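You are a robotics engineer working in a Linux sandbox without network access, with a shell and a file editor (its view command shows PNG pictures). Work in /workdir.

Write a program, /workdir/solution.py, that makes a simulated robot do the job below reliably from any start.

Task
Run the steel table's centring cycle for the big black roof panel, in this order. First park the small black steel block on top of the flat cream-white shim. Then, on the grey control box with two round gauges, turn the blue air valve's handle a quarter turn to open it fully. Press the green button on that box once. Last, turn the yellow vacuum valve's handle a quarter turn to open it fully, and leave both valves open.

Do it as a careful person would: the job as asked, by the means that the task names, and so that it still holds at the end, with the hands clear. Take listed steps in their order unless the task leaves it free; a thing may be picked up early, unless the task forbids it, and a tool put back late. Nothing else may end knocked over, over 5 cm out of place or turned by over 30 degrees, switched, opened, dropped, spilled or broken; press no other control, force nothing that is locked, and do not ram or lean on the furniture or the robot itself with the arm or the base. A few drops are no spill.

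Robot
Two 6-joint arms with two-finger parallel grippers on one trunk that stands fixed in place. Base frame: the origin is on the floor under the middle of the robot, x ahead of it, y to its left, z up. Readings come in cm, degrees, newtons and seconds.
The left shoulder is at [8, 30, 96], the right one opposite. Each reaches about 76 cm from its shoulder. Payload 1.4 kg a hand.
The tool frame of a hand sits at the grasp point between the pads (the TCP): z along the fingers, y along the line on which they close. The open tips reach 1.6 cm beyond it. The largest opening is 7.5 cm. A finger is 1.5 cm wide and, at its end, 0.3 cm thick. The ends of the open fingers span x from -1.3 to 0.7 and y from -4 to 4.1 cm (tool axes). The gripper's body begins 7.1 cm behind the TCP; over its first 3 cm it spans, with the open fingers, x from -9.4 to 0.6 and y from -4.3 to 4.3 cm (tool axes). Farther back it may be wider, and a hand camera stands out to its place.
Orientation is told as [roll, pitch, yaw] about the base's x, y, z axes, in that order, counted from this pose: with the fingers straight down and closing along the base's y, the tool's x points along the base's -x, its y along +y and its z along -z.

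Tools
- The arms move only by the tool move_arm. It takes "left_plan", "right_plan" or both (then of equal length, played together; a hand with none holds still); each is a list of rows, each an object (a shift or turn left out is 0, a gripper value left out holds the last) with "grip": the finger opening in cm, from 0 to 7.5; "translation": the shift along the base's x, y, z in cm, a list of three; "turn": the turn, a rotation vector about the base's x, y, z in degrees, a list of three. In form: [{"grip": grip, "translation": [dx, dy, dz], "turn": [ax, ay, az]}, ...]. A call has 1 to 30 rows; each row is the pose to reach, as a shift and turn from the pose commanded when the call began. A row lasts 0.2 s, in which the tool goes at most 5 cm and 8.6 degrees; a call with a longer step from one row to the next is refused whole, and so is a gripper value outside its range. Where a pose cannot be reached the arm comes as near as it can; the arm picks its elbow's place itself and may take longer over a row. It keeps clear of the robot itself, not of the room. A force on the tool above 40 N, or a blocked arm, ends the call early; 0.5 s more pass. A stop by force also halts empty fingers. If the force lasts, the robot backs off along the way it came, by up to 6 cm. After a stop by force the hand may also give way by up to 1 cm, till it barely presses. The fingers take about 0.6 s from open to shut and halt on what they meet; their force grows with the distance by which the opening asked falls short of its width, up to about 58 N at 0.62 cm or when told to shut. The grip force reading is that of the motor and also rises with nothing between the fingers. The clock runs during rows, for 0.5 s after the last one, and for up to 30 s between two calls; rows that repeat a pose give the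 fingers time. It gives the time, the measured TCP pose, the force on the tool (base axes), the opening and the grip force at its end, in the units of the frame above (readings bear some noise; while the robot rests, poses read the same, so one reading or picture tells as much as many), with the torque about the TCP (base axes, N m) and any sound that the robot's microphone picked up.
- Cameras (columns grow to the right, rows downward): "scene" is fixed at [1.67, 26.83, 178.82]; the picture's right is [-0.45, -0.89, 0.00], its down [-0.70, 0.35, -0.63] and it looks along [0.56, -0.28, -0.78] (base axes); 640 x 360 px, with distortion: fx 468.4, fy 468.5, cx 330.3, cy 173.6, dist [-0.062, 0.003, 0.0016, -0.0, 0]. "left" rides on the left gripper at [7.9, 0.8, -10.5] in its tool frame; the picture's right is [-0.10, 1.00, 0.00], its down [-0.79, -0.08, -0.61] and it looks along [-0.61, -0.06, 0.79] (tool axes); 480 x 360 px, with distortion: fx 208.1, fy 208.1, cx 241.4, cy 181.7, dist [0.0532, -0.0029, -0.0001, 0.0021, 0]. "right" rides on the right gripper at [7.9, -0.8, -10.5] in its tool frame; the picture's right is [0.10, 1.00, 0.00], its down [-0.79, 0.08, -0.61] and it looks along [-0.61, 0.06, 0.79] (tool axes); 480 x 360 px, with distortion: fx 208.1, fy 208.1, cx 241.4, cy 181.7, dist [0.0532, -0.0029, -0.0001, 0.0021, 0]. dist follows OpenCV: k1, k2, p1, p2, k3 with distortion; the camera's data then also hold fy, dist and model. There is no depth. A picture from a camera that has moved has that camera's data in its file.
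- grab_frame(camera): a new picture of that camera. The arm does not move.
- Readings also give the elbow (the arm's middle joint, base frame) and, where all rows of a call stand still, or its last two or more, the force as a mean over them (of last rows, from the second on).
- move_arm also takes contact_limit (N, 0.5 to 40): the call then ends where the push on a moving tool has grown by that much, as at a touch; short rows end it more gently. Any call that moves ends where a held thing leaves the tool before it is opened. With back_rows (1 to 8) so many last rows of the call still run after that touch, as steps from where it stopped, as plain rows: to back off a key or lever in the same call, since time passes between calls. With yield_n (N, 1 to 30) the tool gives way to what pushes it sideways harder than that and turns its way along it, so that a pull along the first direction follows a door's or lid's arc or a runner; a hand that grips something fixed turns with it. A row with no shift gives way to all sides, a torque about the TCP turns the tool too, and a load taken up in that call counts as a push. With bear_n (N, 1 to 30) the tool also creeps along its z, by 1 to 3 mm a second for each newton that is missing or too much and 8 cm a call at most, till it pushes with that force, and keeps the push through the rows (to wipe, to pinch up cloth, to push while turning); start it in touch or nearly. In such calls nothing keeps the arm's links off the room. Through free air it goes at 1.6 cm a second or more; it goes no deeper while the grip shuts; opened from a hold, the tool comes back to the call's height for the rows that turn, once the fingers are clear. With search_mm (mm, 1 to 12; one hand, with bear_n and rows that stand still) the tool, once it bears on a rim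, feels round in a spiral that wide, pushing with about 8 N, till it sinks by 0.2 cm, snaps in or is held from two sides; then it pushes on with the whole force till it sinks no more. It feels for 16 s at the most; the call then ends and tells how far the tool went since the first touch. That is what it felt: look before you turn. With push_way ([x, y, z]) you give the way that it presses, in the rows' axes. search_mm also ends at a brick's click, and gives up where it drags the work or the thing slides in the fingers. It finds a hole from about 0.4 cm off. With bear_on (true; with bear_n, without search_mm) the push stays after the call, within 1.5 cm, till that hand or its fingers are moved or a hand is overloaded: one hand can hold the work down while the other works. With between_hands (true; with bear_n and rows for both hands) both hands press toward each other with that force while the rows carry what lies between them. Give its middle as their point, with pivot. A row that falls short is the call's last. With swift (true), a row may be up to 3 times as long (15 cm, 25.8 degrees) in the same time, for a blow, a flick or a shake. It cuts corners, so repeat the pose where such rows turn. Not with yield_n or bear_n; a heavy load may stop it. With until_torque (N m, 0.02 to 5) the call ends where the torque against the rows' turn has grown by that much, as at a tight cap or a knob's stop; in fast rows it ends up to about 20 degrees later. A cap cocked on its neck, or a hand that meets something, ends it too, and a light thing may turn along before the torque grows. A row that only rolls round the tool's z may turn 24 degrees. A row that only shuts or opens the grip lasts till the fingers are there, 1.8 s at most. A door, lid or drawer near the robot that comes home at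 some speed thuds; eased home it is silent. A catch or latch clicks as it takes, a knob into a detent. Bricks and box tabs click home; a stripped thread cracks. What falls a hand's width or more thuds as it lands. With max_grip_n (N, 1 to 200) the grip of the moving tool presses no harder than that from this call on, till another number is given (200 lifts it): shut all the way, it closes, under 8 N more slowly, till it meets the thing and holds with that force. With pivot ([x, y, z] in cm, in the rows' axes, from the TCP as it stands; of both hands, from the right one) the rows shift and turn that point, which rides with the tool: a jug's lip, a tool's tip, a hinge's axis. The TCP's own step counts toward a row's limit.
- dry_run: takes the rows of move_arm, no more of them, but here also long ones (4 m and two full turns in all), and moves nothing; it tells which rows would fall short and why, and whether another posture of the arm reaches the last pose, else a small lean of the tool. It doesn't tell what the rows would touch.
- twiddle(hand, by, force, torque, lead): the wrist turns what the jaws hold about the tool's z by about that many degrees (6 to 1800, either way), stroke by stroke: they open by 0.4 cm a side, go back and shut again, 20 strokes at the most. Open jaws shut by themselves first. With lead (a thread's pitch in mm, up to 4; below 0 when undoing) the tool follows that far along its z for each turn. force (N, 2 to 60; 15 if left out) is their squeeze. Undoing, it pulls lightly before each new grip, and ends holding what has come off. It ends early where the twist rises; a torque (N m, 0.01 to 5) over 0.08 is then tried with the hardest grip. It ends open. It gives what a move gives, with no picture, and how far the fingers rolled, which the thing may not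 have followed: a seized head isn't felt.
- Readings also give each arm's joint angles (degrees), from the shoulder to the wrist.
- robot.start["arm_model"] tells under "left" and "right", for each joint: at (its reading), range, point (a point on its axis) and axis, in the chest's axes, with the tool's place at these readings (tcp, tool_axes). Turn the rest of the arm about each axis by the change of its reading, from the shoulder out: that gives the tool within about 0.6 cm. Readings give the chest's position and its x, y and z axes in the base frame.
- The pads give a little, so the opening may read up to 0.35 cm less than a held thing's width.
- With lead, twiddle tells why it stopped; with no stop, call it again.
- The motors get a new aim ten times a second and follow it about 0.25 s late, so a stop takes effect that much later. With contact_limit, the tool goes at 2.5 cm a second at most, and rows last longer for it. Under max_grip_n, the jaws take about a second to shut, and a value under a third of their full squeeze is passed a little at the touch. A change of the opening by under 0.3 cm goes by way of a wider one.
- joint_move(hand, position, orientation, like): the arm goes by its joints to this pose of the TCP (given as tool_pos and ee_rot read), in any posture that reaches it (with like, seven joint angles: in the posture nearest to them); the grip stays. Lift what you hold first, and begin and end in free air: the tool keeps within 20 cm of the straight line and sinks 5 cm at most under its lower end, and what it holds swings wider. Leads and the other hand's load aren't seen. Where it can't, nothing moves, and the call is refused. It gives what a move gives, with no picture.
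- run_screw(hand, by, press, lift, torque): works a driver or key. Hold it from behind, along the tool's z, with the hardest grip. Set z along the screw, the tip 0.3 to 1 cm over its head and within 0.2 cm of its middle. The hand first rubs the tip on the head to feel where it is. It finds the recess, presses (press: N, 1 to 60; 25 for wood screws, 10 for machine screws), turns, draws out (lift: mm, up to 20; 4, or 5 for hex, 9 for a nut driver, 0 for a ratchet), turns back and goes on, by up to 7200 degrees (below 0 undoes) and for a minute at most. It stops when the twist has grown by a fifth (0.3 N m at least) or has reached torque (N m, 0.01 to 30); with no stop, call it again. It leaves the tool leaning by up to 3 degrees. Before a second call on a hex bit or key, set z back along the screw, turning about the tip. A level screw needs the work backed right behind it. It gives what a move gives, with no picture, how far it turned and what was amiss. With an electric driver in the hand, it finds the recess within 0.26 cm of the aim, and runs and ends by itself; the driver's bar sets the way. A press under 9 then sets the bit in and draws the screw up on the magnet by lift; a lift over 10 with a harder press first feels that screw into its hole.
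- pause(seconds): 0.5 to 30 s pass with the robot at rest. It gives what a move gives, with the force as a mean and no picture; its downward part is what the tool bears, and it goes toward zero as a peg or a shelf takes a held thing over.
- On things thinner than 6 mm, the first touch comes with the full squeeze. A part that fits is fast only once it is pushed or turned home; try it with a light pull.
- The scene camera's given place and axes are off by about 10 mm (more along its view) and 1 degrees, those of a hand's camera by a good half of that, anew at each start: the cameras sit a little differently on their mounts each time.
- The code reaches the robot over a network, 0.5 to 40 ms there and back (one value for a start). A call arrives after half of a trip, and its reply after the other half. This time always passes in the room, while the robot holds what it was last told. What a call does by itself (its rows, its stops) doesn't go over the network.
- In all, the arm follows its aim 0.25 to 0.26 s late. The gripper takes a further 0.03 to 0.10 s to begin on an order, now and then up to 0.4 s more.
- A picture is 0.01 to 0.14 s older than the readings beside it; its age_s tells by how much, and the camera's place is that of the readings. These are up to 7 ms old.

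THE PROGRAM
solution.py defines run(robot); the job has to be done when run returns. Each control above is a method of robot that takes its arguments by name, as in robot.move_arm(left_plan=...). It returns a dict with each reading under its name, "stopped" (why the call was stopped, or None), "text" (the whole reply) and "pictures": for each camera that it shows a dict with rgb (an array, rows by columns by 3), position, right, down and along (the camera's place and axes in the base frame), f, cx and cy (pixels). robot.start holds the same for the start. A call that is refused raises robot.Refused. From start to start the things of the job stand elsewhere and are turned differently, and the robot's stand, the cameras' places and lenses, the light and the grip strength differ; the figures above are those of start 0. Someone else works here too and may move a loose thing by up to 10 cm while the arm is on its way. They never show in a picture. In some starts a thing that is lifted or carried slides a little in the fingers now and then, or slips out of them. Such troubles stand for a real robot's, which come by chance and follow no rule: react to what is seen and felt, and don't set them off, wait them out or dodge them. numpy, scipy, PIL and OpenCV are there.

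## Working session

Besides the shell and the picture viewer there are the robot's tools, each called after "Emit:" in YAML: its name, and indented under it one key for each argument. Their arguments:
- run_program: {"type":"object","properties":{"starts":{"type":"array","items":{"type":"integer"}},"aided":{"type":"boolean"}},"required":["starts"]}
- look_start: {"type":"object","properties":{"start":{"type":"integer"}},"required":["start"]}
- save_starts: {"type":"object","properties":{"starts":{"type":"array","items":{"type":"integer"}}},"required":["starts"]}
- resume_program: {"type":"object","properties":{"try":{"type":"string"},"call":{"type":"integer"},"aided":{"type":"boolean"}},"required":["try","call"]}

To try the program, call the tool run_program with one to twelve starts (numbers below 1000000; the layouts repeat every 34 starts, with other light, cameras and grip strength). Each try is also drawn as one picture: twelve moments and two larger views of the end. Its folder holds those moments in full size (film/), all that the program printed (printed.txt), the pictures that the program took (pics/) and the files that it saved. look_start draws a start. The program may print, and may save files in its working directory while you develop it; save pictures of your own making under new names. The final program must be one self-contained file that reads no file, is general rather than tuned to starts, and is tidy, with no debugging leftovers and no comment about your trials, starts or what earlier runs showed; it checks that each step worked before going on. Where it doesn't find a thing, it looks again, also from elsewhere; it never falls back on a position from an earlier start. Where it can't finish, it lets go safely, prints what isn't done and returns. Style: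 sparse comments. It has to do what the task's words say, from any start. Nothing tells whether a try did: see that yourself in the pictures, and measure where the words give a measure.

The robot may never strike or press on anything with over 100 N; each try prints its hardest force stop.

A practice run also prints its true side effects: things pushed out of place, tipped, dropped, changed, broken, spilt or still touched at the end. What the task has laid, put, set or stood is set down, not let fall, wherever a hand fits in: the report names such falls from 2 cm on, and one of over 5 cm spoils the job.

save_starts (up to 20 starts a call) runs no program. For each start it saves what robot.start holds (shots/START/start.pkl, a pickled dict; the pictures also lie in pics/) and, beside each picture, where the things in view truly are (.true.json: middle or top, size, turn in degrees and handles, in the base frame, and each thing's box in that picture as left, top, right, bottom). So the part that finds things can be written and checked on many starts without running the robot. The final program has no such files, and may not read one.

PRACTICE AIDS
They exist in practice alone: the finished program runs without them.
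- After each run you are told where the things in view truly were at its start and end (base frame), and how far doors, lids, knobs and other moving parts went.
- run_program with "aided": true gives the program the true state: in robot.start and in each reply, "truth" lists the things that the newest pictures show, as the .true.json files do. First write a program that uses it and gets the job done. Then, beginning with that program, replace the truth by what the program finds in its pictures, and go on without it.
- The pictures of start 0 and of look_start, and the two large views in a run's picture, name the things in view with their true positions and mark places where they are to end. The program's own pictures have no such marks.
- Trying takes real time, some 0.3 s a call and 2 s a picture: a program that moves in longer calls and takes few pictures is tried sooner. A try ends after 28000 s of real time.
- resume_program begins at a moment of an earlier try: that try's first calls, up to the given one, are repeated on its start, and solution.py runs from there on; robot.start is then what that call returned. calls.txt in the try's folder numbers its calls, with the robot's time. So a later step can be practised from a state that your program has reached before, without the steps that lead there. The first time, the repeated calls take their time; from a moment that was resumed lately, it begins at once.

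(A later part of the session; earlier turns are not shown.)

View /workdir/v/a.png

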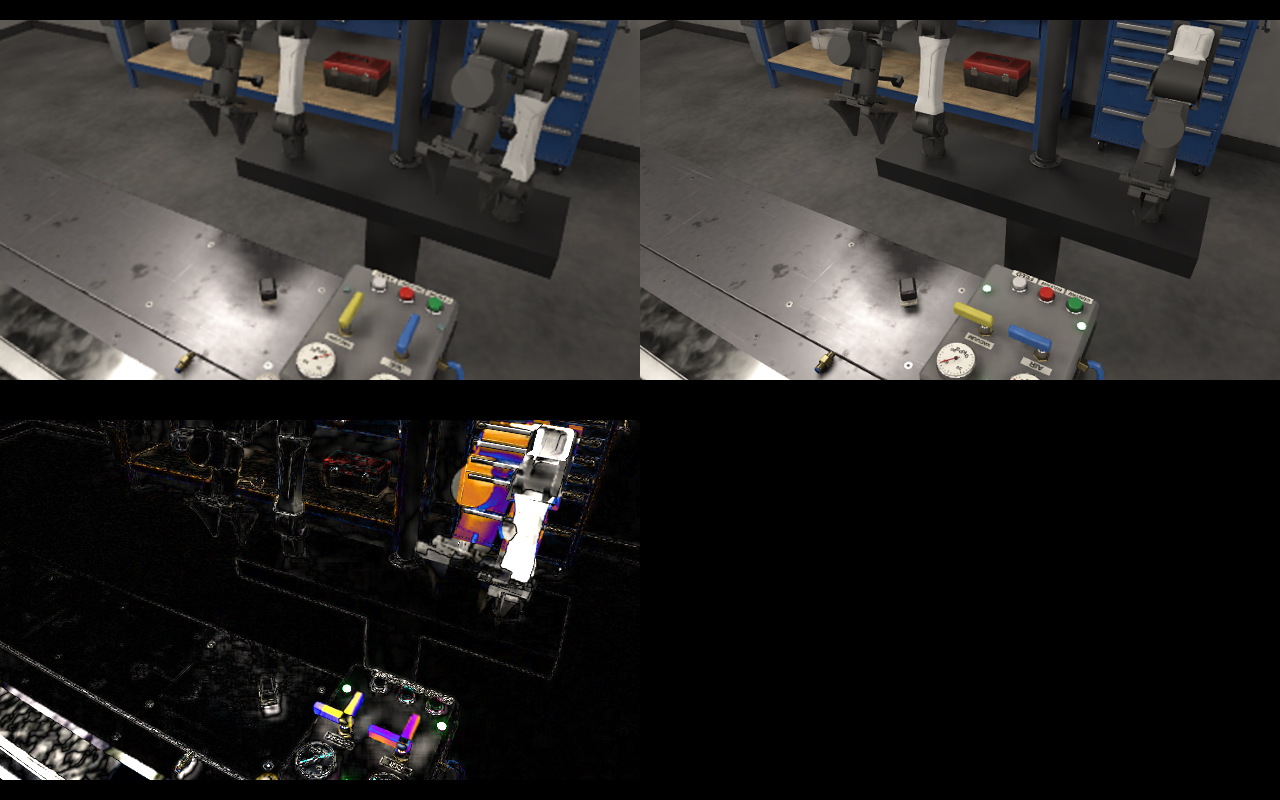

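```bash
cd /workdir && cat src/a_vision.py src/b_loose.py
```

```text
"""Runs the table's centring cycle: block onto shim, air valve, green button, vacuum valve."""
import copy
import itertools
from collections import namedtuple

import cv2
import numpy as np
from scipy.ndimage import gaussian_filter1d, map_coordinates, maximum_filter
from scipy.spatial.transform import Rotation

UP = np.array([0.0, 0.0, 1.0])
TABLE = 90.0


class Trouble(Exception):
    pass


# Geometry, in cm and degrees

def turn(vector):
    return Rotation.from_rotvec(np.radians(vector)).as_matrix()


def turn_vector(matrix):
    return np.degrees(Rotation.from_matrix(matrix).as_rotvec())


def yawed(degrees):
    c, s = np.cos(np.radians(degrees)), np.sin(np.radians(degrees))
    return np.array([[c, -s, 0], [s, c, 0], [0, 0, 1]])


def towards(degrees):
    return yawed(degrees)[:, 0]


def bearing(vector):
    return np.degrees(np.arctan2(vector[1], vector[0]))


def span(vector):
    return np.hypot(vector[0], vector[1])


def wrapped(degrees, period=360):
    return (degrees + period / 2) % period - period / 2


def bar(size, chamfer, centre):
    signs = np.array(list(itertools.product((-1, 1), repeat=3)))
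    cuts = chamfer * (1 - np.eye(3))
    return np.vstack([signs * (np.array(size) / 2 - cut) for cut in cuts]) + centre


def ring(x, y, z, radius, count=20):
    a = np.linspace(0, 2 * np.pi, count, endpoint=False)
    return np.c_[x + radius * np.cos(a), y + radius * np.sin(a), np.full(count, z)]


class Pose(namedtuple("Pose", "place yaw")):
    def outer(self, points):
        return np.asarray(points, float) @ yawed(self.yaw).T + self.place

    def inner(self, points):
        return (np.asarray(points, float) - self.place) @ yawed(self.yaw)

    def outer_pose(self, pose):
        return Pose(self.outer(pose.place), pose.yaw + self.yaw)

    def inner_pose(self, pose):
        return Pose(self.inner(pose.place), pose.yaw - self.yaw)


# The things, each in its own frame with z = 0 on the table; the box's origin is under the air valve

Loose = namedtuple("Loose", "name size chamfer channel shades")
Valve = namedtuple("Valve", "name index y channel")
# shades: of the reflection, the sides, the bevel and the top, against the table's 0
BLOCK = Loose("block", np.array([4.0, 3.0, 2.5]), 0.375, "light", (-0.65, -1.0, -0.45, -0.1))
RAISED_BLOCK = BLOCK._replace(shades=(0.0,) + BLOCK.shades[1:])
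SHIM = Loose("shim", np.array([5.0, 3.0, 0.8]), 0.12, "cream", (0.05, 0.7, 0.95, 1.0))
AIR = Valve("air valve", 0, 0.0, "blue")
VACUUM = Valve("vacuum valve", 1, -9.5, "yellow")
VALVES = (AIR, VACUUM)
GREEN_BUTTON = np.array([-11.0, 1.5, 7.3])
BOX_MARKS = {"green": (-11, 1.5, 7.1), "red": (-11, -3.5, 7.1), "blue": (-2.2, 0, 9), "yellow": (-2.2, -9.5, 9)}
BOX_BODY = np.array([[-14.7, -15.0, 0.0], [11.0, 5.0, 6.0]])
FREE_TABLE = np.array([[-14.5, -80.0], [18.0, -15.0]])


def box_parts(*angles):
    parts = [(bar((6.42, 1.42, 1.93), 0.31, (-2.17, 0, 8.85)) @ yawed(angle).T + [0, valve.y, 0], valve.channel)
             for valve, angle in zip(VALVES, angles)]
    for y, colour in ((1.5, "green"), (-3.5, "red")):
        parts.append((np.vstack([ring(-11, y, 6.52, 1.17), ring(-11, y, 7.14, 1.17), ring(-11, y, 7.3, 1.01)]), colour))
    for y in (0.5, -10.5):
        parts.append((ring(7.5, y, 7.62, 3.06), "light"))
    for y in (1.5, -3.5, -8.5):
        parts.append((np.array([(x, y + d, 6.02) for x in (-14.15, -12.88) for d in (-2.32, 2.32)]), "light"))
    return parts


def corners(thing):
    return bar(thing.size, thing.chamfer, (0, 0, thing.size[2] / 2))


def layers(thing):
    """Corners of a thing's reflection, sides, bevel and top."""
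    points = corners(thing)
    z, shoulder = points[:, 2], thing.size[2] - thing.chamfer
    lower = points[z < shoulder + 0.01]
    return lower * [1, 1, -0.6], lower, points[z > shoulder - 0.01], points[z > shoulder + 0.01]


# Seeing

Sighting = namedtuple("Sighting", "pose lean angles support")
SURE, LIKELY, FAINT = 0.55, 0.42, 0.3
BLUR = 0.3


def sample(image, uv):
    return map_coordinates(image, [uv[..., 1], uv[..., 0]], order=1, mode="nearest")


def slopes(image, blur):
    return np.gradient(cv2.GaussianBlur(image, (0, 0), blur))[::-1]


class View:
    """A picture and its camera. `lean` is how far the true camera is turned about `pivot` from its reading."""

    def __init__(self, picture):
        rgb = picture["rgb"].astype(np.float32)
        grey = rgb.mean(2, keepdims=True)
        usable = (grey[..., 0] > 20) & (rgb.max(2) < 250)
        if usable.any():
            rgb /= np.median((rgb / (grey + 1e-3))[usable], axis=0)
        self.lens = picture
        self.place = np.array(picture["position"], float)
        self.axes = np.array([picture[k] for k in ("right", "down", "along")], float).T
        self.pivot = self.place
        self.lean = np.zeros(3)
        self.lean_doubt, self.height_doubt = 1.0, 1.0
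        self.hidden = np.zeros(rgb.shape[:2], np.uint8)
        r, g, b = cv2.split(cv2.GaussianBlur(rgb, (0, 0), 0.6))
        self.grey = (r + g + b) / 3
        light, yellow = 60 * np.log(self.grey + 15), (r + g) / 2 - b
        bright = 60 * self.grey / (cv2.GaussianBlur(self.grey, (0, 0), 10) + 15)
        washed = np.clip((cv2.GaussianBlur(picture["rgb"].max(2).astype(np.float32), (0, 0), 0.6) - 245) / 8, 0, 1)
        cream = 400 * np.clip(yellow / (self.grey + 20), 0.08 * washed - 0.02, 0.13) + 0.35 * light
        self.channels = {"light": light, "cream": cream, "bright": bright, "dark": -bright, "yellow": yellow, "blue": b - r,
                         "green": g - (r + b) / 2, "red": r - (g + b) / 2}
        self.tints = {colour: (strong - weak) / (self.grey + 20) for colour, strong, weak in (
            ("green", g, np.maximum(r, b)), ("red", r, np.maximum(g, b)),
            ("blue", b, (r + g) / 2), ("yellow", np.minimum(r, g), b))}

    def pixels(self, local):
        lens = self.lens
        depth = np.maximum(local[..., 2], 0.5)
        x, y = (np.clip(local[..., k] / depth, -2, 2) for k in (0, 1))
        k1, k2, p1, p2, k3 = lens.get("dist", np.zeros(5))
        r = x * x + y * y
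        u = x * k + 2 * p1 * x * y + p2 * (r + 2 * x * x)
        v = y * k + 2 * p2 * x * y + p1 * (r + 2 * y * y)
        return np.stack([lens["f"] * u + lens["cx"], lens.get("fy", lens["f"]) * v + lens["cy"]], -1)

    def project(self, points, lean=None):
        as_read = (points - self.pivot) @ turn(self.lean if lean is None else lean) + self.pivot
        return self.pixels((as_read - self.place) @ self.axes)

    @property
    def eye(self):
        return self.pivot + turn(self.lean) @ (self.place - self.pivot)

    def ray(self, uv):
        lens = self.lens
        matrix = np.array([[lens["f"], 0, lens["cx"]], [0, lens.get("fy", lens["f"]), lens["cy"]], [0, 0, 1]])
        xy = cv2.undistortPoints(np.array([[uv]], float), matrix, np.array(lens.get("dist", np.zeros(5)), float))
        ray = turn(self.lean) @ self.axes @ np.append(xy[0, 0], 1)
        return ray / np.linalg.norm(ray)

    def at_height(self, uv, z):
        ray = self.ray(uv)
        return self.eye + ray * (z - self.eye[2]) / min(ray[2], -1e-3)

    def shows(self, uv, margin=2):
        rows, columns = self.hidden.shape
        u, v = np.rint(uv[..., 0]).astype(int), np.rint(uv[..., 1]).astype(int)
        inside = (u >= margin) & (u < columns - margin) & (v >= margin) & (v < rows - margin)
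        return inside & (self.hidden[v.clip(0, rows - 1), u.clip(0, columns - 1)] == 0)

    def hide(self, uv):
        cv2.fillConvexPoly(self.hidden, cv2.convexHull(np.rint(uv).astype(np.int32)), 1)

    def patches(self, colour, level, height):
        """Patches of a colour, as (middle, area in cm2) if they lie at this height."""
        count, _, stats, middles = cv2.connectedComponentsWithStats((self.tints[colour] > level).astype(np.uint8))
        found = []
        for k in range(1, count):
            if stats[k, 4] >= 5:
                place = self.at_height(middles[k], height)
                found.append((place, stats[k, 4] * (np.linalg.norm(place - self.eye) / self.lens["f"]) ** 2))
        return found


def outline(uv, spacing=3.0):
    """Even samples on the convex outline: weights on the vertices, and outward normals."""
    first = cv2.convexHull(uv.astype(np.float32), returnPoints=False)[:, 0]
    second = np.roll(first, -1)
    side = uv[second] - uv[first]
    length = np.linalg.norm(side, axis=1) + 1e-9
    ends = np.cumsum(length)
    count = int(np.clip(ends[-1] / spacing, 20, 48))
    along = (np.arange(count) + 0.5) * ends[-1] / count
    k = np.searchsorted(ends, along)
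    share = (ends[k] - along) / length[k]
    weights = np.zeros((count, len(uv)))
    weights[np.arange(count), first[k]] += share
    weights[np.arange(count), second[k]] += 1 - share
    return weights, np.c_[side[k, 1], -side[k, 0]] / length[k, None]


def find_edges(image, uv, normals, reach, reverse=0.0):
    """Offset and strength of the best fall of the image along each normal; a rise counts `reverse` as much."""
    steps = np.arange(-reach - 1, reach + 1.01, 0.25)
    profile = sample(image, uv[:, None] + steps[:, None] * normals[:, None])
    fall = -4 * gaussian_filter1d(profile, 2, axis=1, order=1, mode="nearest")
    fall = np.maximum(fall, -reverse * fall)
    peak = (fall == maximum_filter(fall, (1, 5))) & (np.abs(steps) <= reach)
    best = (np.sqrt(np.maximum(fall, 0)) * peak * np.exp(-0.7 * (steps / reach) ** 2)).argmax(1)
    rows = np.arange(len(uv))
    return steps[best], fall[rows, best] * peak[rows, best]


def solve(residuals, x, prior, sigma, rounds=3):
    """Robust Gauss-Newton with a Gaussian prior."""
    for _ in range(rounds):
        r = residuals(x)
        jacobian = np.array([residuals(x + 1e-3 * e) - r for e in np.diag(sigma)]).T / 1e-3
        weighted = jacobian.T / (1 + (r / 1.5) ** 2)
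        x = x - sigma * np.linalg.solve(weighted @ jacobian + np.eye(len(x)), weighted @ r + (x - prior) / sigma)
    return x


def fit_outlines(view, parts, x, prior, sigma, reaches, reverse=0.0):
    """Fits x = (place, yaw, lean, handle angles) so that the outlines of parts(*angles) lie on edges."""
    def seen(x, points):
        return view.project(Pose(x[:3], x[3]).outer(points), x[4:7])

    def measure(reach):
        found = []
        for points, channel in parts(*x[7:]):
            uv = seen(x, points)
            weights, normals = outline(uv)
            uv = weights @ uv
            offsets, strength = find_edges(view.channels[channel], uv, normals, reach, reverse)
            found.append((weights, normals, uv + offsets[:, None] * normals, offsets,
                          np.clip(strength / 5, 0, 1), view.shows(uv)))
        return zip(*found)

    def residuals(y):
        points = np.vstack([w @ p for w, (p, _) in zip(weights, parts(*y[7:count]))])
        return (((seen(y, points) - edges) * normals).sum(1) + y[count:][part]) * trust

    # Blur makes each outline seem a little wider or narrower, so each has a margin that is fitted too.
    count, margins = len(x), np.zeros(len(parts(*x[7:])))
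    for reach in reaches:
        weights, normals, edges, _, strength, shown = measure(reach)
        part = np.repeat(np.arange(len(margins)), [len(w) for w in weights])
        normals, edges = np.vstack(normals), np.vstack(edges)
        trust = np.concatenate(strength) * np.concatenate(shown) * 3 / reach
        x = solve(residuals, np.r_[x, margins], np.r_[prior, margins], np.r_[sigma, margins + BLUR])[:count]
    *_, offsets, strength, shown = measure(2.5)
    support = [(s * v / (1 + d ** 2)).sum() / max(v.sum(), 0.6 * len(v)) for d, s, v in zip(offsets, strength, shown)]
    return Sighting(Pose(x[:3], x[3]), x[4:7], x[7:], np.array(support))


def handle_line(valve, angle):
    return np.array([0, valve.y, 9.2]) - np.outer((2, 3, 4, 4.8), towards(angle))


def fit_box(view, pose, angles, doubt, slide=30):
    """Lays the box's colours over the picture, then fits its edges. `doubt` is that of its place and yaw."""
    steps = np.arange(-slide, slide + 1)
    shifts = np.stack(np.meshgrid(steps, steps), -1).reshape(-1, 1, 2)

    def tint(colour, points, shift):
        uv = view.project(pose.outer(points)) + shift
        return (sample(view.tints[colour], uv).clip(0, 0.3) * view.shows(uv)).mean(-1)

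    score = sum(tint(colour, ring(*BOX_MARKS[colour], 0.7, 6), shifts) for colour in ("green", "red"))
    for valve in VALVES:
        score += tint(valve.channel, np.vstack([ring(0, valve.y, 9.2, 0.4, 6), handle_line(valve, angles[valve.index])]), shifts)
    shift = shifts[(score - 1e-3 * np.linalg.norm(shifts[:, 0], axis=1)).argmax(), 0]
    angles = [max(range(0, 91, 3), key=lambda a: tint(valve.channel, handle_line(valve, a), shift) - 2e-4 * abs(a - angle))
              for valve, angle in zip(VALVES, angles)]
    middle = pose.outer([-5, -4, 8])
    moved = view.eye + view.ray(view.project(middle) + shift) * np.linalg.norm(middle - view.eye) - middle
    prior = np.r_[pose.place, pose.yaw, view.lean, angles]
    sigma = np.r_[doubt[0], doubt[0], view.height_doubt, doubt[1], np.full(3, view.lean_doubt), 10, 10]
    reach = np.clip(1.1 * view.lens["f"] / np.linalg.norm(middle - view.eye), 4, 12)
    start = prior + np.r_[moved, np.zeros(6)]
    # From afar a label's edge is easily taken for the box's, so one fit begins without the labels.
    rough = fit_outlines(view, lambda *angles: box_parts(*angles)[:-3], start, prior, sigma, np.geomspace(reach, 3, 3))
    starts = (start, reach), (np.r_[rough.pose.place, rough.pose.yaw, rough.lean, rough.angles], 4), (prior, 4)
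    fits = [fit_outlines(view, box_parts, x, prior, sigma, np.geomspace(first, 2, 4)) for x, first in starts]
    return max(fits, key=lambda fit: fit.support.sum())


def find_box(view):
    """Finds the box by the layout of its coloured controls."""
    marks = {colour: [place for place, area in view.patches(colour, 0.16, TABLE + mark[2])
                      if 1 < area < 45 and span(place) < 110]
             for colour, mark in BOX_MARKS.items()}
    guesses = []
    for a, b in itertools.combinations(marks, 2):
        known = np.subtract(BOX_MARKS[b], BOX_MARKS[a])
        for p, q in itertools.product(marks[a], marks[b]):
            if abs(span(q - p) - span(known)) < 2:
                yaw = wrapped(bearing(q - p) - bearing(known))
                pose = Pose((p + q - yawed(yaw) @ np.add(BOX_MARKS[a], BOX_MARKS[b])) / 2, yaw)
                misses = [min([span(m - pose.outer(BOX_MARKS[c])) for m in marks[c]] + [3.0]) for c in marks]
                guesses.append((sum(misses), pose))
    guesses.sort(key=lambda guess: guess[0])
    fits = [fit_box(view, pose, (0, 0), (3, 10), 6) for _, pose in guesses[:3]]
    best = max(fits, key=lambda fit: fit.support.mean(), default=None)
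    return best if best and best.support.mean() > 0.5 else None


def sketch(view, thing, pose, middle, zoom, half):
    """How the thing would look, and the pixels that count, in a patch round `middle`."""
    fine = 3
    drawing = np.zeros((fine * (2 * half + 1),) * 2, np.float32)
    counts = np.zeros(drawing.shape, np.uint8)
    for k, (points, shade) in enumerate(zip(layers(thing), thing.shades)):
        uv = ((view.project(pose.outer(points)) - middle) * zoom + half) * fine + 1
        hull = cv2.convexHull(np.rint(uv).astype(np.int32))
        cv2.fillConvexPoly(drawing, hull, shade)
        if k == 0:
            drawing = cv2.blur(drawing, (4 * fine + 1,) * 2)
        else:
            cv2.fillConvexPoly(counts, hull, 1)
    counts = cv2.dilate(counts[1::fine, 1::fine].copy(), cv2.getStructuringElement(cv2.MORPH_ELLIPSE, (9, 9)))
    return cv2.blur(drawing, (fine + 2,) * 2)[1::fine, 1::fine], counts.astype(np.float32)


def matches(view, thing, place, yaws, scales, reach):
    """For each yaw and scale, the pose within `reach` of a place whose sketch correlates best, the best first."""
    rise = UP * thing.size[2] / 2
    centre, per_cm, half = place + rise, 6, 26
    distance = np.linalg.norm(centre - view.eye)
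    middle, zoom = view.project(centre), per_cm * distance / view.lens["f"]
    steps = np.arange(-half - int(reach * per_cm), half + int(reach * per_cm) + 1) / zoom
    uv = middle + np.stack(np.meshgrid(steps, steps), -1)
    shown = view.shows(uv, 0).astype(np.float32)
    image = sample(view.channels[thing.channel], uv).astype(np.float32)
    image = (image - image.mean()) * shown
    found = []
    for yaw, scale in itertools.product(yaws, scales):
        pose = Pose(view.eye + (centre - view.eye) * scale - rise, yaw)
        drawing, counts = sketch(view, thing, pose, middle, zoom, half)
        n, i, ii, d, dd, both = (cv2.matchTemplate(a, b, cv2.TM_CCORR) for a, b in (
            (shown, counts), (image, counts), (image ** 2, counts),
            (shown, counts * drawing), (shown, counts * drawing ** 2), (image, counts * drawing)))
        n = n + 1
        spread = np.maximum(ii - i * i / n + 40 * n, 1) * np.maximum(dd - d * d / n, 5)
        score = (both - i * d / n) / np.sqrt(spread) * np.minimum(n / (0.7 * counts.sum() + 1), 1)
        row, column = np.unravel_index(score.argmax(), score.shape)
        centre_seen = view.eye + view.ray(uv[row + half, column + half]) * distance * scale
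        found.append((score.max() - 0.3 * abs(scale - 1), Pose(centre_seen - rise, yaw)))
    return sorted(found, key=lambda match: -match[0])


def has_colour(view, thing, pose):
    uv = view.project(pose.outer(corners(thing)))
    rim = outline(uv)[0] @ uv
    inside = np.vstack([rim.mean(0) + share * (rim - rim.mean(0)) for share in (0.25, 0.5, 0.72)])
    inside = inside[view.shows(inside)]
    if len(inside) < 15:
        return False
    yellow, grey = sample(view.tints["yellow"], inside), sample(view.grey, inside)
    if thing is not SHIM:
        return np.percentile(yellow, 70) < 0.13
    return np.percentile(yellow, 70) < 0.16 and np.percentile(grey, 80) > 40


def fit_loose(view, thing, pose, level, yaw_doubt=20):
    """Refines a pose on the edges of a thing that stands at about this level."""
    parts = ([(corners(thing), "dark"), (layers(thing)[3], "bright")] if thing is not SHIM else
             [(corners(thing), "cream"), (layers(thing)[2], "bright")])
    prior = np.r_[pose.place[:2], level, pose.yaw, view.lean]
    sigma = np.r_[3, 3, view.height_doubt, yaw_doubt, np.full(3, view.lean_doubt)]
    start = np.r_[pose.place, pose.yaw, view.lean]
    reach = np.clip(0.45 * view.lens["f"] / np.linalg.norm(pose.place - view.eye), 2.5, 6)
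    fit = fit_outlines(view, lambda: parts, start, prior, sigma, np.geomspace(reach, 1.5, 4), reverse=0.3)
    leaning = copy.copy(view)
    leaning.lean = fit.lean
    likeness = matches(leaning, thing, fit.pose.place, [fit.pose.yaw], [1], 0.2)[0][0]
    misfit = ((fit.pose.place[2] - level) / view.height_doubt) ** 2 + (((fit.lean - view.lean) / view.lean_doubt) ** 2).sum()
    support = likeness * (0.25 + 0.75 * fit.support.mean()) * has_colour(leaning, thing, fit.pose) - 0.003 * misfit
    return fit._replace(support=support)


def scales_at(view, place):
    return 1 + np.linspace(-1, 1, 7) * min(3 / np.linalg.norm(place - view.eye), 0.2)


def sight_near(view, thing, place, reach, tries=8):
    """The best sighting near a place, however the thing is turned."""
    starts = []
    for _, pose in matches(view, thing, place, range(0, 180, 10), scales_at(view, place), reach):
        if len(starts) < tries and all(abs(wrapped(pose.yaw - other.yaw, 180)) > 15
                                       or span(pose.place - other.place) > 0.09 * span(pose.place - view.eye)
                                       for other in starts):
            starts.append(pose)
    return max((fit_loose(view, thing, pose, place[2]) for pose in starts), key=lambda fit: fit.support)


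def sight_again(view, thing, known, reach, yaw_doubt=2.0):
    """The best sighting near a known pose."""
    starts = [pose for _, pose in matches(view, thing, known.place, [known.yaw], scales_at(view, known.place), reach)]
    fits = [fit_loose(view, thing, pose, known.place[2], yaw_doubt) for pose in [known] + starts[:4]]
    return max(fits, key=lambda fit: fit.support - 0.008 * abs(fit.pose.yaw - known.yaw)
               - 0.02 * span(fit.pose.place - known.place))


def place_on_shim(view, shim, yaw):
    """Where the block stands, judged by the part of a sighted shim that it hides; None if nothing fits."""
    def covered(points, spots):
        hull = cv2.convexHull(view.project(points, shim.lean).astype(np.float32))[:, 0]
        side = np.roll(hull, -1, axis=0) - hull
        inward = side[:, ::-1] * [-1, 1] / (np.linalg.norm(side, axis=1, keepdims=True) + 1e-9)
        return (spots @ inward.T - (hull * inward).sum(1)).min(1)

    points = shim.pose.outer(corners(SHIM))
    uv = view.project(points, shim.lean)
    spots = np.stack(np.meshgrid(*np.linspace(uv.min(0), uv.max(0), 40).T), -1).reshape(-1, 2)
    spots = spots[(covered(points, spots) > 1) & view.shows(spots)]
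    if len(spots) < 100:
        return None
    cream = sample(view.channels["cream"], spots)
    low, high = np.percentile(cream, (8, 95))
    dark = np.clip(1.5 - 3 * (cream - low) / max(high - low, 1), 0, 1)
    block, options = corners(BLOCK) @ yawed(yaw).T, []
    for x, y in itertools.product(np.arange(-3.6, 3.7, 0.2), repeat=2):
        place = shim.pose.outer([x, y, SHIM.size[2]])
        hidden = np.clip(0.5 + covered(block + place, spots) / 2, 0, 1)
        options.append((np.abs(hidden - dark).mean() + 0.004 * np.hypot(x, y), place))
    misfit, place = min(options, key=lambda option: option[0])
    if misfit > 0.22 or high - low < 20:
        return None
    steady = copy.copy(view)
    steady.lean, steady.lean_doubt, steady.height_doubt = shim.lean, 0.1, 0.05
    found = fit_loose(steady, RAISED_BLOCK, Pose(place, yaw), place[2], 2.0)
    return found.pose.place if found.support > FAINT and span(found.pose.place - place) < 1.2 else place


def search_table(view, thing, box, near=None, radius=14.0, most=3):
    """Sightings of a thing on the free table, the best first."""
    low, high = FREE_TABLE
    rough = []
    for x, y in itertools.product(np.arange(low[0] + 1.5, high[0], 4), np.arange(high[1] - 2, low[1], -4)):
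        place = box.outer([x, y, 0])
        if (near is None or span(place - near) < radius) and view.shows(view.project(place)):
            score, pose = matches(view, thing, place, (0, 45, 90, 135), [1], 2.4)[0]
            spot = view.at_height(view.project(pose.place), box.place[2])
            inner = box.inner(spot)[:2]
            if np.all(inner > low - 1) and np.all(inner < high) and has_colour(view, thing, pose):
                rough.append((score, spot))
    spots = []
    for score, spot in sorted(rough, key=lambda guess: -guess[0]):
        if score > 0.4 and len(spots) < most and all(span(spot - other) > 3 for other in spots):
            spots.append(spot)
    return sorted((sight_near(view, thing, spot, reach=1.0) for spot in spots), key=lambda fit: -fit.support)
```

```bash
cd /workdir && cat src/c_camera.py src/d_arm.py src/e_plan.py
```

```text
# The hand: points in the tool frame, a finger's y counted from its pad

FINGERS_DOWN = np.diag([-1.0, 1.0, -1.0])
WIDE_OPEN = 7.5
TIP = np.array([0.35, 0.0, 1.45])
FRONT_EDGE = np.array([-1.3, 0.0, 1.2])
FINGER = np.array([(0.7, 0.3, 1.45), (-1.3, 0.3, 1.2), (0.8, 0.65, -1.3), (-2.7, 0.5, -1.0), (0.8, 1.5, -3.3),
                   (-4.6, 0.6, -3.3), (0.8, 2.3, -5.0), (0.8, 2.3, -7.0), (-3.0, 2.3, -7.0), (-8.0, 0.5, -7.0)])
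FINGER_EDGES = [((0.79, 0.15, 1.2), (0.79, 0.62, -1.34), 6), ((0.79, 0.62, -1.34), (0.79, 1.89, -4.4), 8),
                ((-2.63, 0.03, -1.01), (-4.54, 0.14, -3.3), 8), ((0.79, -0.12, 0.0), (0.79, 0.24, -5.0), 6),
                ((0.79, 0.08, 1.2), (0.79, 0.18, 1.2), 3)]


def hand_axes(heading, tilt):
    return yawed(heading) @ turn([0, -tilt, 0]) @ FINGERS_DOWN


def both_fingers(points, opening):
    return [(points + [0, opening / 2, 0]) * [1, side, 1] for side in (1, -1)]


class HandCamera:
    """A hand's camera, whose true place on the hand is measured from the open fingers in its pictures."""

    def __init__(self, picture, tcp, axes):
        view = View(picture)
        self.place, self.axes = axes.T @ (view.place - tcp), axes.T @ view.axes
        self.error = np.zeros(6)
        self.fingers = [view.channels["light"]]

    def pixels(self, view, points, error):
        return view.pixels((points - self.place - error[:3]) @ (turn(error[3:]) @ self.axes))

    def calibrate(self, view):
        self.fingers.append(view.channels["light"])
        image = np.mean(self.fingers, axis=0)
        line = np.vstack([np.linspace(a, b, 2 * n + 1)[1::2] for a, b, n in FINGER_EDGES])
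        ahead = line + 0.01 * np.vstack([np.tile(np.subtract(b, a), (n, 1)) for a, b, n in FINGER_EDGES])
        points, ahead = (np.vstack(both_fingers(p, WIDE_OPEN)) for p in (line, ahead))
        none = np.zeros(6)
        along = self.pixels(view, ahead, none) - self.pixels(view, points, none)
        normals = along[:, ::-1] * [1, -1] / np.linalg.norm(along, axis=1, keepdims=True)
        error = self.error
        if len(self.fingers) <= 4:
            steps = np.arange(-2.2, 2.21, 0.1)
            shifts = np.stack(np.meshgrid(steps, steps[7:-7], steps), -1).reshape(-1, 3)
            uv = self.pixels(view, points - shifts[:, None], none)
            gx, gy = (sample(g, uv) for g in slopes(image, 0.5))
            score = np.minimum(np.abs(gx * normals[:, 0] + gy * normals[:, 1]), 3.6).mean(1)
            error = np.r_[shifts[score.argmax()], 0, 0, 0]
        for reach in (4, 3, 2, 2):
            uv = self.pixels(view, points, error)
            offsets, strength = find_edges(image, uv, normals, reach, reverse=1.0)
            edges, trust = uv + offsets[:, None] * normals, np.clip(strength / 2.5, 0, 1) * 4 / reach
            error = solve(lambda e: ((self.pixels(view, points, e) - edges) * normals).sum(1) * trust,
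                          error, none, np.r_[0.6, 0.4, 0.6, 0.4, 0.4, 0.4])
        self.error = error

    def view(self, picture, opening):
        view = View(picture)
        if opening > WIDE_OPEN - 0.1:
            self.calibrate(view)
        view.tool = view.axes @ self.axes.T
        view.pivot = view.place - view.tool @ self.place
        view.place = view.place + view.tool @ self.error[:3]
        view.axes = view.tool @ turn(self.error[3:]) @ self.axes
        for finger in both_fingers(np.vstack([FINGER + [0, 0.1, 0], FINGER * [1, 0, 1] - [0, 0.15, 0]]), opening):
            view.hide(self.pixels(view, finger, self.error))
        view.hide(self.pixels(view, bar((10, 9, 1), 0, (-4.2, 0, -7)), self.error))
        return view


# Moving

Stance = namedtuple("Stance", "tcp heading tilt")
Posture = namedtuple("Posture", "slack elbow wrist")
TRAVEL_HEIGHT = TABLE + 15
WRIST_STOP = 86.0


class Arm:
    """One arm. Places are in its own readings; `box` and `lean` tie those to what its camera sees."""

    def __init__(self, robot, side):
        self.robot, self.side = robot, side
        self.base = np.array([6.0, 30.0 if side == "left" else -30.0, 96.0])
        self.reply = robot.start
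        self.aim, self.aim_axes = self.tcp, self.axes
        self.camera = HandCamera(robot.start["pictures"][side], self.tcp, self.axes)
        self.lean_ahead, self.box = np.zeros(3), None
        self.knows_box = self.dazzled = False
        self.sounds = ""

    @property
    def tcp(self):
        return np.array(self.reply[self.side + "_tool_pos"], float)

    @property
    def axes(self):
        return Rotation.from_euler("xyz", self.reply[self.side + "_ee_rot"], degrees=True).as_matrix() @ FINGERS_DOWN

    @property
    def opening(self):
        return self.reply[self.side + "_opening"]

    @property
    def true_axes(self):
        return turn(self.lean(self.tcp)) @ self.axes

    @property
    def heading(self):
        return bearing(self.true_axes[:, 1]) - 90

    def way_to(self, point):
        return bearing(point - self.base)

    def lean(self, tcp):
        return yawed(self.way_to(tcp)) @ self.lean_ahead

    def adopt(self, box):
        self.box, self.lean_ahead, self.knows_box = box.pose, yawed(-self.way_to(self.tcp)) @ box.lean, True

    def command_axes(self, stance):
        return turn(self.lean(stance.tcp)).T @ hand_axes(stance.heading, stance.tilt)

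    def posture(self, tcp, axes):
        """How far the arm is from full stretch, its elbow's bend and its wrist's pitch."""
        upper, fore = 26.4, 25.22
        wrist = tcp - 16.63 * axes[:, 2] - 4.4 * axes[:, 0] - self.base
        fingers = yawed(-bearing(wrist)) @ axes[:, 2]
        pitch = np.arctan2(-fingers[2], fingers[0])
        out, up = span(wrist) - 2 - 7.4 * np.cos(pitch), wrist[2] + 7.4 * np.sin(pitch)
        length = np.hypot(out, up)
        bend = np.arccos(np.clip((length ** 2 + fore ** 2 - upper ** 2) / (2 * length * fore), -1, 1))
        return Posture(upper + fore - length, 2 * np.degrees(bend), np.degrees(pitch - np.arctan2(out, up) - bend) + 76.2)

    def within_reach(self, tcp, axes, way, slack):
        """The pose, drawn back along a way and tilted outward as far as the arm needs."""
        for _ in range(300):
            posture = self.posture(tcp, axes)
            if posture.wrist > WRIST_STOP:
                axes = turn(0.3 * np.cross(towards(self.way_to(tcp)), UP)) @ axes
            elif posture.slack < slack:
                tcp = tcp - 0.07 * towards(way)
            else:
                break
        return tcp, axes

    def above(self, stance, rise, back=0.0):
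        tcp = stance.tcp + rise * UP - back * towards(stance.heading)
        way = self.way_to(tcp) + np.clip(wrapped(stance.heading - self.way_to(tcp)), -45, 45)
        return stance._replace(tcp=self.within_reach(tcp, self.command_axes(stance), way, 0.8)[0])

    def move(self, tcp, axes=None, grip=None, pace=3.0, dwell=0):
        """A straight move that starts and ends gently, the slower the more the elbow has to swing."""
        tcp, axes = self.within_reach(tcp, self.aim_axes if axes is None else axes, self.way_to(tcp), 0.15)
        shift, twist = tcp - self.aim, turn_vector(axes @ self.aim_axes.T)
        swing = abs(self.posture(tcp, axes).elbow - self.posture(self.aim, self.aim_axes).elbow)
        needed = max(np.linalg.norm(shift), swing / 2, np.linalg.norm(twist) / 3) / pace
        count = int(np.clip(np.ceil(max(needed, np.linalg.norm(twist) / 5)), 1, 30 - dwell))
        shares = (1 - np.cos(np.pi * np.minimum(np.arange(1, count + dwell + 1) / count, 1))) / 2
        rows = [{"translation": (share * shift).tolist(), "turn": (share * twist).tolist()} for share in shares]
        if grip is not None:
            rows[0]["grip"] = float(grip)
        self.reply = self.robot.move_arm(**{self.side + "_plan": rows})
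        self.sounds += str(self.reply.get("heard") or "")
        fell_short = self.reply["stopped"] or f"{self.side} hand out of reach" in self.reply["text"]
        self.aim, self.aim_axes = (self.tcp, self.axes) if fell_short else (tcp, axes)
        if self.reply["stopped"]:
            raise Trouble(f"the {self.side} arm was stopped: {self.reply['stopped']}")

    def go(self, stance, **options):
        self.move(stance.tcp, self.command_axes(stance), **options)

    def shift_to(self, stance, **options):
        """Moves by what the readings lack, so that the arm's present sag and lag carry over."""
        self.move(self.aim + stance.tcp - self.tcp, self.command_axes(stance) @ self.axes.T @ self.aim_axes, **options)

    def settle(self, tcp, level, below, above):
        """Corrects the place till it is within `level` sideways and these bounds in height."""
        gain, last = np.array([1.0, 1.0, 0.7]), np.zeros(3)
        for _ in range(5):
            miss = tcp - self.tcp
            miss = miss * [span(miss) > level, span(miss) > level, not -above < miss[2] < below]
            if not miss.any():
                break
            gain, last = np.where(miss * last < 0, gain / 2, gain), miss
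            self.move(self.aim + gain * np.clip(miss, -1.2, 1.2), pace=0.4)

    def rise(self):
        if self.aim[2] < TRAVEL_HEIGHT - 1:
            self.move(*self.within_reach(np.r_[self.aim[:2], TRAVEL_HEIGHT], self.aim_axes, self.way_to(self.aim), 1.0), pace=2)

    def travel(self, stance, grip=None):
        """Goes to a stance over the top of everything on the table."""
        self.rise()
        high = self.above(stance, max(TRAVEL_HEIGHT - stance.tcp[2], 0))
        self.go(high, grip=grip)
        if high.tcp[2] > stance.tcp[2]:
            self.go(stance, pace=1.5)

    def rest_stance(self):
        return Stance(np.array([32, self.base[1], TRAVEL_HEIGHT]), 0, 25)

    def withdraw(self):
        if span(self.aim - self.rest_stance().tcp) > 1:
            self.travel(self.rest_stance())

    def overlook(self, point, back=18.0, height=22.0):
        """Takes the camera to where it looks down on a point, and returns the view."""
        way = self.way_to(point)
        out = np.clip(span(point - self.base) - back, 24, 44)
        self.travel(Stance(np.r_[(self.base + out * towards(way))[:2], TABLE + height], way, 32), WIDE_OPEN)
        return self.look()

    def look(self):
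        picture = self.robot.grab_frame(camera=self.side)["pictures"][self.side]
        view = self.camera.view(picture, self.opening)
        view.lean = self.lean(self.tcp)
        view.lean_doubt, view.height_doubt = (1.2, 0.4) if self.knows_box else (3.0, 0.6)
        return view


# Planning. A hold is the block's foot in the tool frame, its yaw from the hand's heading, and the hand's tilt.

Hold = namedtuple("Hold", "foot yaw tilt")
Obstacle = namedtuple("Obstacle", "place radius height")
HOPELESS = 40.0
PUSH_RADIUS, PUSH_HEIGHT = 3.8, 7.5
HAND_EDGES = [(0, 1), (0, 2), (1, 3), (2, 4), (3, 5), (4, 6), (6, 7), (7, 8), (5, 8), (5, 6)]
FINGER_SHELL = np.vstack([np.linspace(FINGER[a], FINGER[b], 4) for a, b in HAND_EDGES])
HAND_BODY = bar((10, 8.6, 3), 0, (-4.4, 0, -8.6))[:8]
CAMERA_BODY = np.vstack([bar((2.3, 3.8, 2.3), 0, (8.7, 0, -11.5))[:8], [(5, 0, -11.5)]])


def dread(gap, least, scale):
    return 3 * np.exp(-max(gap - least, -1) / scale) + HOPELESS * (gap < least)


def gap_to(points, solid):
    return np.maximum(solid[0] - points, points - solid[1]).max(1).min()


def hand_points(arm, stance, opening):
    """The fingers, the gripper's body and last the camera, in the box's frame."""
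    points = np.vstack(both_fingers(FINGER_SHELL, opening) + [HAND_BODY, CAMERA_BODY])
    return arm.box.inner(stance.tcp + points @ hand_axes(stance.heading, stance.tilt).T)


def reach_cost(arm, stance):
    askew = abs(wrapped(stance.heading - arm.way_to(stance.tcp)))
    posture = arm.posture(stance.tcp, arm.command_axes(stance))
    slack = min(posture.slack, (WRIST_STOP - posture.wrist) / 4)
    return dread(slack, 0.3, 1.0) + (askew / 50) ** 4 + HOPELESS * (askew > 70)


def stance_cost(arm, stance, opening, obstacles):
    cost = reach_cost(arm, stance)
    if cost < HOPELESS:
        points = hand_points(arm, stance, opening)
        cost += dread(gap_to(points, BOX_BODY), 0.1, 0.5) + dread(points[-len(CAMERA_BODY):, 2].min(), 0.2, 0.5)
        for place, radius, height in obstacles:
            gap = np.maximum(np.linalg.norm((points - place)[:, :2], axis=1) - radius, points[:, 2] - height).min()
            cost += 1.5 * np.exp(-max(gap, -1) / 0.7)
    return cost


def width_between(hold):
    yaw = np.radians(hold.yaw)
    return abs(BLOCK.size[0] * np.sin(yaw)) + abs(BLOCK.size[1] * np.cos(yaw))


def room_for(hold):
    return min(width_between(hold) + 2.0, WIDE_OPEN)


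def holding(hold, foot, heading, extra_tilt=0):
    """The stance that has the block's foot at a place."""
    tilt = hold.tilt + extra_tilt
    return Stance(foot - hand_axes(heading, tilt) @ hold.foot, heading, tilt)


def holds(higher):
    """Holds and their costs. A block on the shim is taken higher up, so that the fingers miss the shim."""
    for yaw, tilt, (ahead, tips) in itertools.product((0, 90), (30, 35, 40, 44, 47, 50, 52), ((0.2, 0.5), (0.9, 0.7))):
        axes = hand_axes(0, tilt)
        yield Hold(axes.T @ [ahead, 0, (axes @ TIP)[2] - tips - higher], yaw, tilt), 0.02 * (tilt - 30) + 0.6 * ahead + yaw / 300


def best_pick(arm, hold, block, obstacles):
    """(cost, heading from the block's yaw); a hand a little askew turns the block as it closes."""
    options = []
    for side, askew in itertools.product((0, 180), (0, -7, 7, -14, 14, -21, 21)):
        stance = holding(hold, block.place, block.yaw - hold.yaw + side + askew)
        opening = room_for(hold._replace(yaw=hold.yaw - askew / 2))
        options.append((stance_cost(arm, stance, opening, obstacles) + (askew / 10) ** 2, side + askew - hold.yaw))
    return min(options)


def best_place(arm, hold, target, obstacles, lengthwise=1.0):
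    """(cost, heading from the target's yaw, extra tilt); the block had best lie along the shim."""
    options = []
    for across, extra in itertools.product(range(-180, 180, 6), (0, 3)):
        heading = target.yaw + across - hold.yaw
        if abs(wrapped(heading - arm.way_to(target.place))) < 75:
            cost = stance_cost(arm, holding(hold, target.place, heading, extra), room_for(hold), obstacles)
            options.append((cost + 0.3 * extra + lengthwise * 0.025 * abs(wrapped(across, 180)), across - hold.yaw, extra))
    return min(options)


def best_push(arm, valve):
    """Heading and tilt with which the shut fingers can sweep a handle round, pushing with their side or front."""
    radial = arm.way_to(arm.box.outer([0, valve.y, 0]))
    options = []
    for heading, tilt in itertools.product(radial + np.arange(-45, 21, 5), range(36, 47, 2)):
        cost = max(reach_cost(arm, pushing(arm, valve, angle, PUSH_HEIGHT, heading, tilt)) for angle in (-45, 20, 60, 100))
        backwards = max(abs(wrapped(arm.box.yaw - 90 - heading)) - 85, 0)
        options.append((cost + 0.05 * (tilt - 36) + (backwards / 25) ** 2 + 0.003 * abs(heading - radial), heading, tilt))
    return min(options)


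def pushing(arm, valve, angle, height, heading, tilt):
    """The stance with the fingers' front edge at an angle round a valve, and their tips at a height."""
    axes = hand_axes(heading, tilt)
    offset = np.r_[(axes @ FRONT_EDGE)[:2], (axes @ TIP)[2]]
    return Stance(arm.box.outer([0, valve.y, height] - PUSH_RADIUS * towards(angle)) - offset, heading, tilt)
```

```bash
cd /workdir && python3 - <<'E'
import cv2,numpy as np,glob,re
rows=[]
seen=set()
for f in glob.glob('shots/*/pics/000_*.png')+glob.glob('runs/*/pics/000_*.png'):
    if not re.search(r'000_(left|right|scene).png',f): continue
    n=int(re.search(r'(?:shots/|start)(\d+)',f).group(1)); cam=f.split('_')[-1][:-4]
    if (n,cam) in seen: continue
    seen.add((n,cam))
    im=cv2.imread(f); rows.append(((im.max(2)>250).mean(),im.mean(),n,cam,f))
print(len(rows))
rows.sort(reverse=True)
for r in rows[:10]: print(np.round(r[0],2),round(r[1]),r[2:])
rows.sort(key=lambda r:r[1])
for r in rows[:6]: print(np.round(r[0],2),round(r[1]),r[2:])
E
```

```text
330
0.38 189 (30, 'right', 'shots/30/pics/000_right.png')
0.1 109 (3, 'scene', 'shots/3/pics/000_scene.png')
0.08 107 (17, 'scene', 'shots/17/pics/000_scene.png')
0.06 107 (113, 'scene', 'runs/014_start113/pics/000_scene.png')
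0.05 103 (81, 'scene', 'runs/019_start81/pics/000_scene.png')
0.05 114 (32, 'scene', 'shots/32/pics/000_scene.png')
0.05 96 (59, 'scene', 'runs/017_start59/pics/000_scene.png')
0.05 93 (232, 'scene', 'runs/020_start232/pics/000_scene.png')
0.04 103 (26, 'scene', 'shots/26/pics/000_scene.png')
0.04 90 (118, 'right', 'runs/014_start118/pics/000_right.png')
0.0 38 (36, 'right', 'shots/36/pics/000_right.png')
0.0 58 (72, 'right', 'runs/018_start72/pics/000_right.png')
0.0 59 (132, 'left', 'shots/132/pics/000_left.png')
0.0 61 (116, 'right', 'runs/014_start116/pics/000_right.png')
0.0 61 (70, 'scene', 'runs/018_start70/pics/000_scene.png')
0.0 62 (40, 'left', 'shots/40/pics/000_left.png')
```

```bash
cd /workdir && ls runs/012_start30/pics | tr '\n' ' '; python3 - <<'E'
import cv2,numpy as np,glob
fs=sorted(glob.glob('runs/012_start30/pics/*_right.png'))[:3]+sorted(glob.glob('runs/012_start36/pics/*_right.png'))[:3]
print(fs)
ims=[cv2.imread(f) for f in fs]
while len(ims)<6: ims.append(ims[0]*0)
cv2.imwrite('v/a.png',np.vstack([np.hstack(ims[:3]),np.hstack(ims[3:])]))
E
cat runs/012_start30/pics/000_right.json | head -c 900
```

```text
000_left.json 000_left.png 000_right.json 000_right.png 000_scene.json 000_scene.png 003_scene.json 003_scene.png 006_left.json 006_left.png 010_left.json 010_left.png 013_left.json 013_left.png 018_left.json 018_left.png 028_left.json 028_left.png 037_left.json 037_left.png 041_left.json 041_left.png 045_left.json 045_left.png 069_left.json 069_left.png 072_left.json 072_left.png 075_left.json 075_left.png 085_left.json 085_left.png 088_left.json 088_left.png 113_left.json 113_left.png ['runs/012_start30/pics/000_right.png', 'runs/012_start36/pics/000_right.png', 'runs/012_start36/pics/006_right.png', 'runs/012_start36/pics/010_right.png']
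{"position": [31.84, -30.92, 98.8], "right": [-0.1006, 0.9949, 0.0062], "down": [0.7854, 0.0756, 0.6144], "along": [0.6108, 0.0668, -0.789], "f": 208.1, "cx": 241.4, "cy": 181.7, "fy": 208.1, "dist": [0.0532, -0.0029, -0.0001, 0.0021, 0], "model": "radial", "age_s": 0.032}
```

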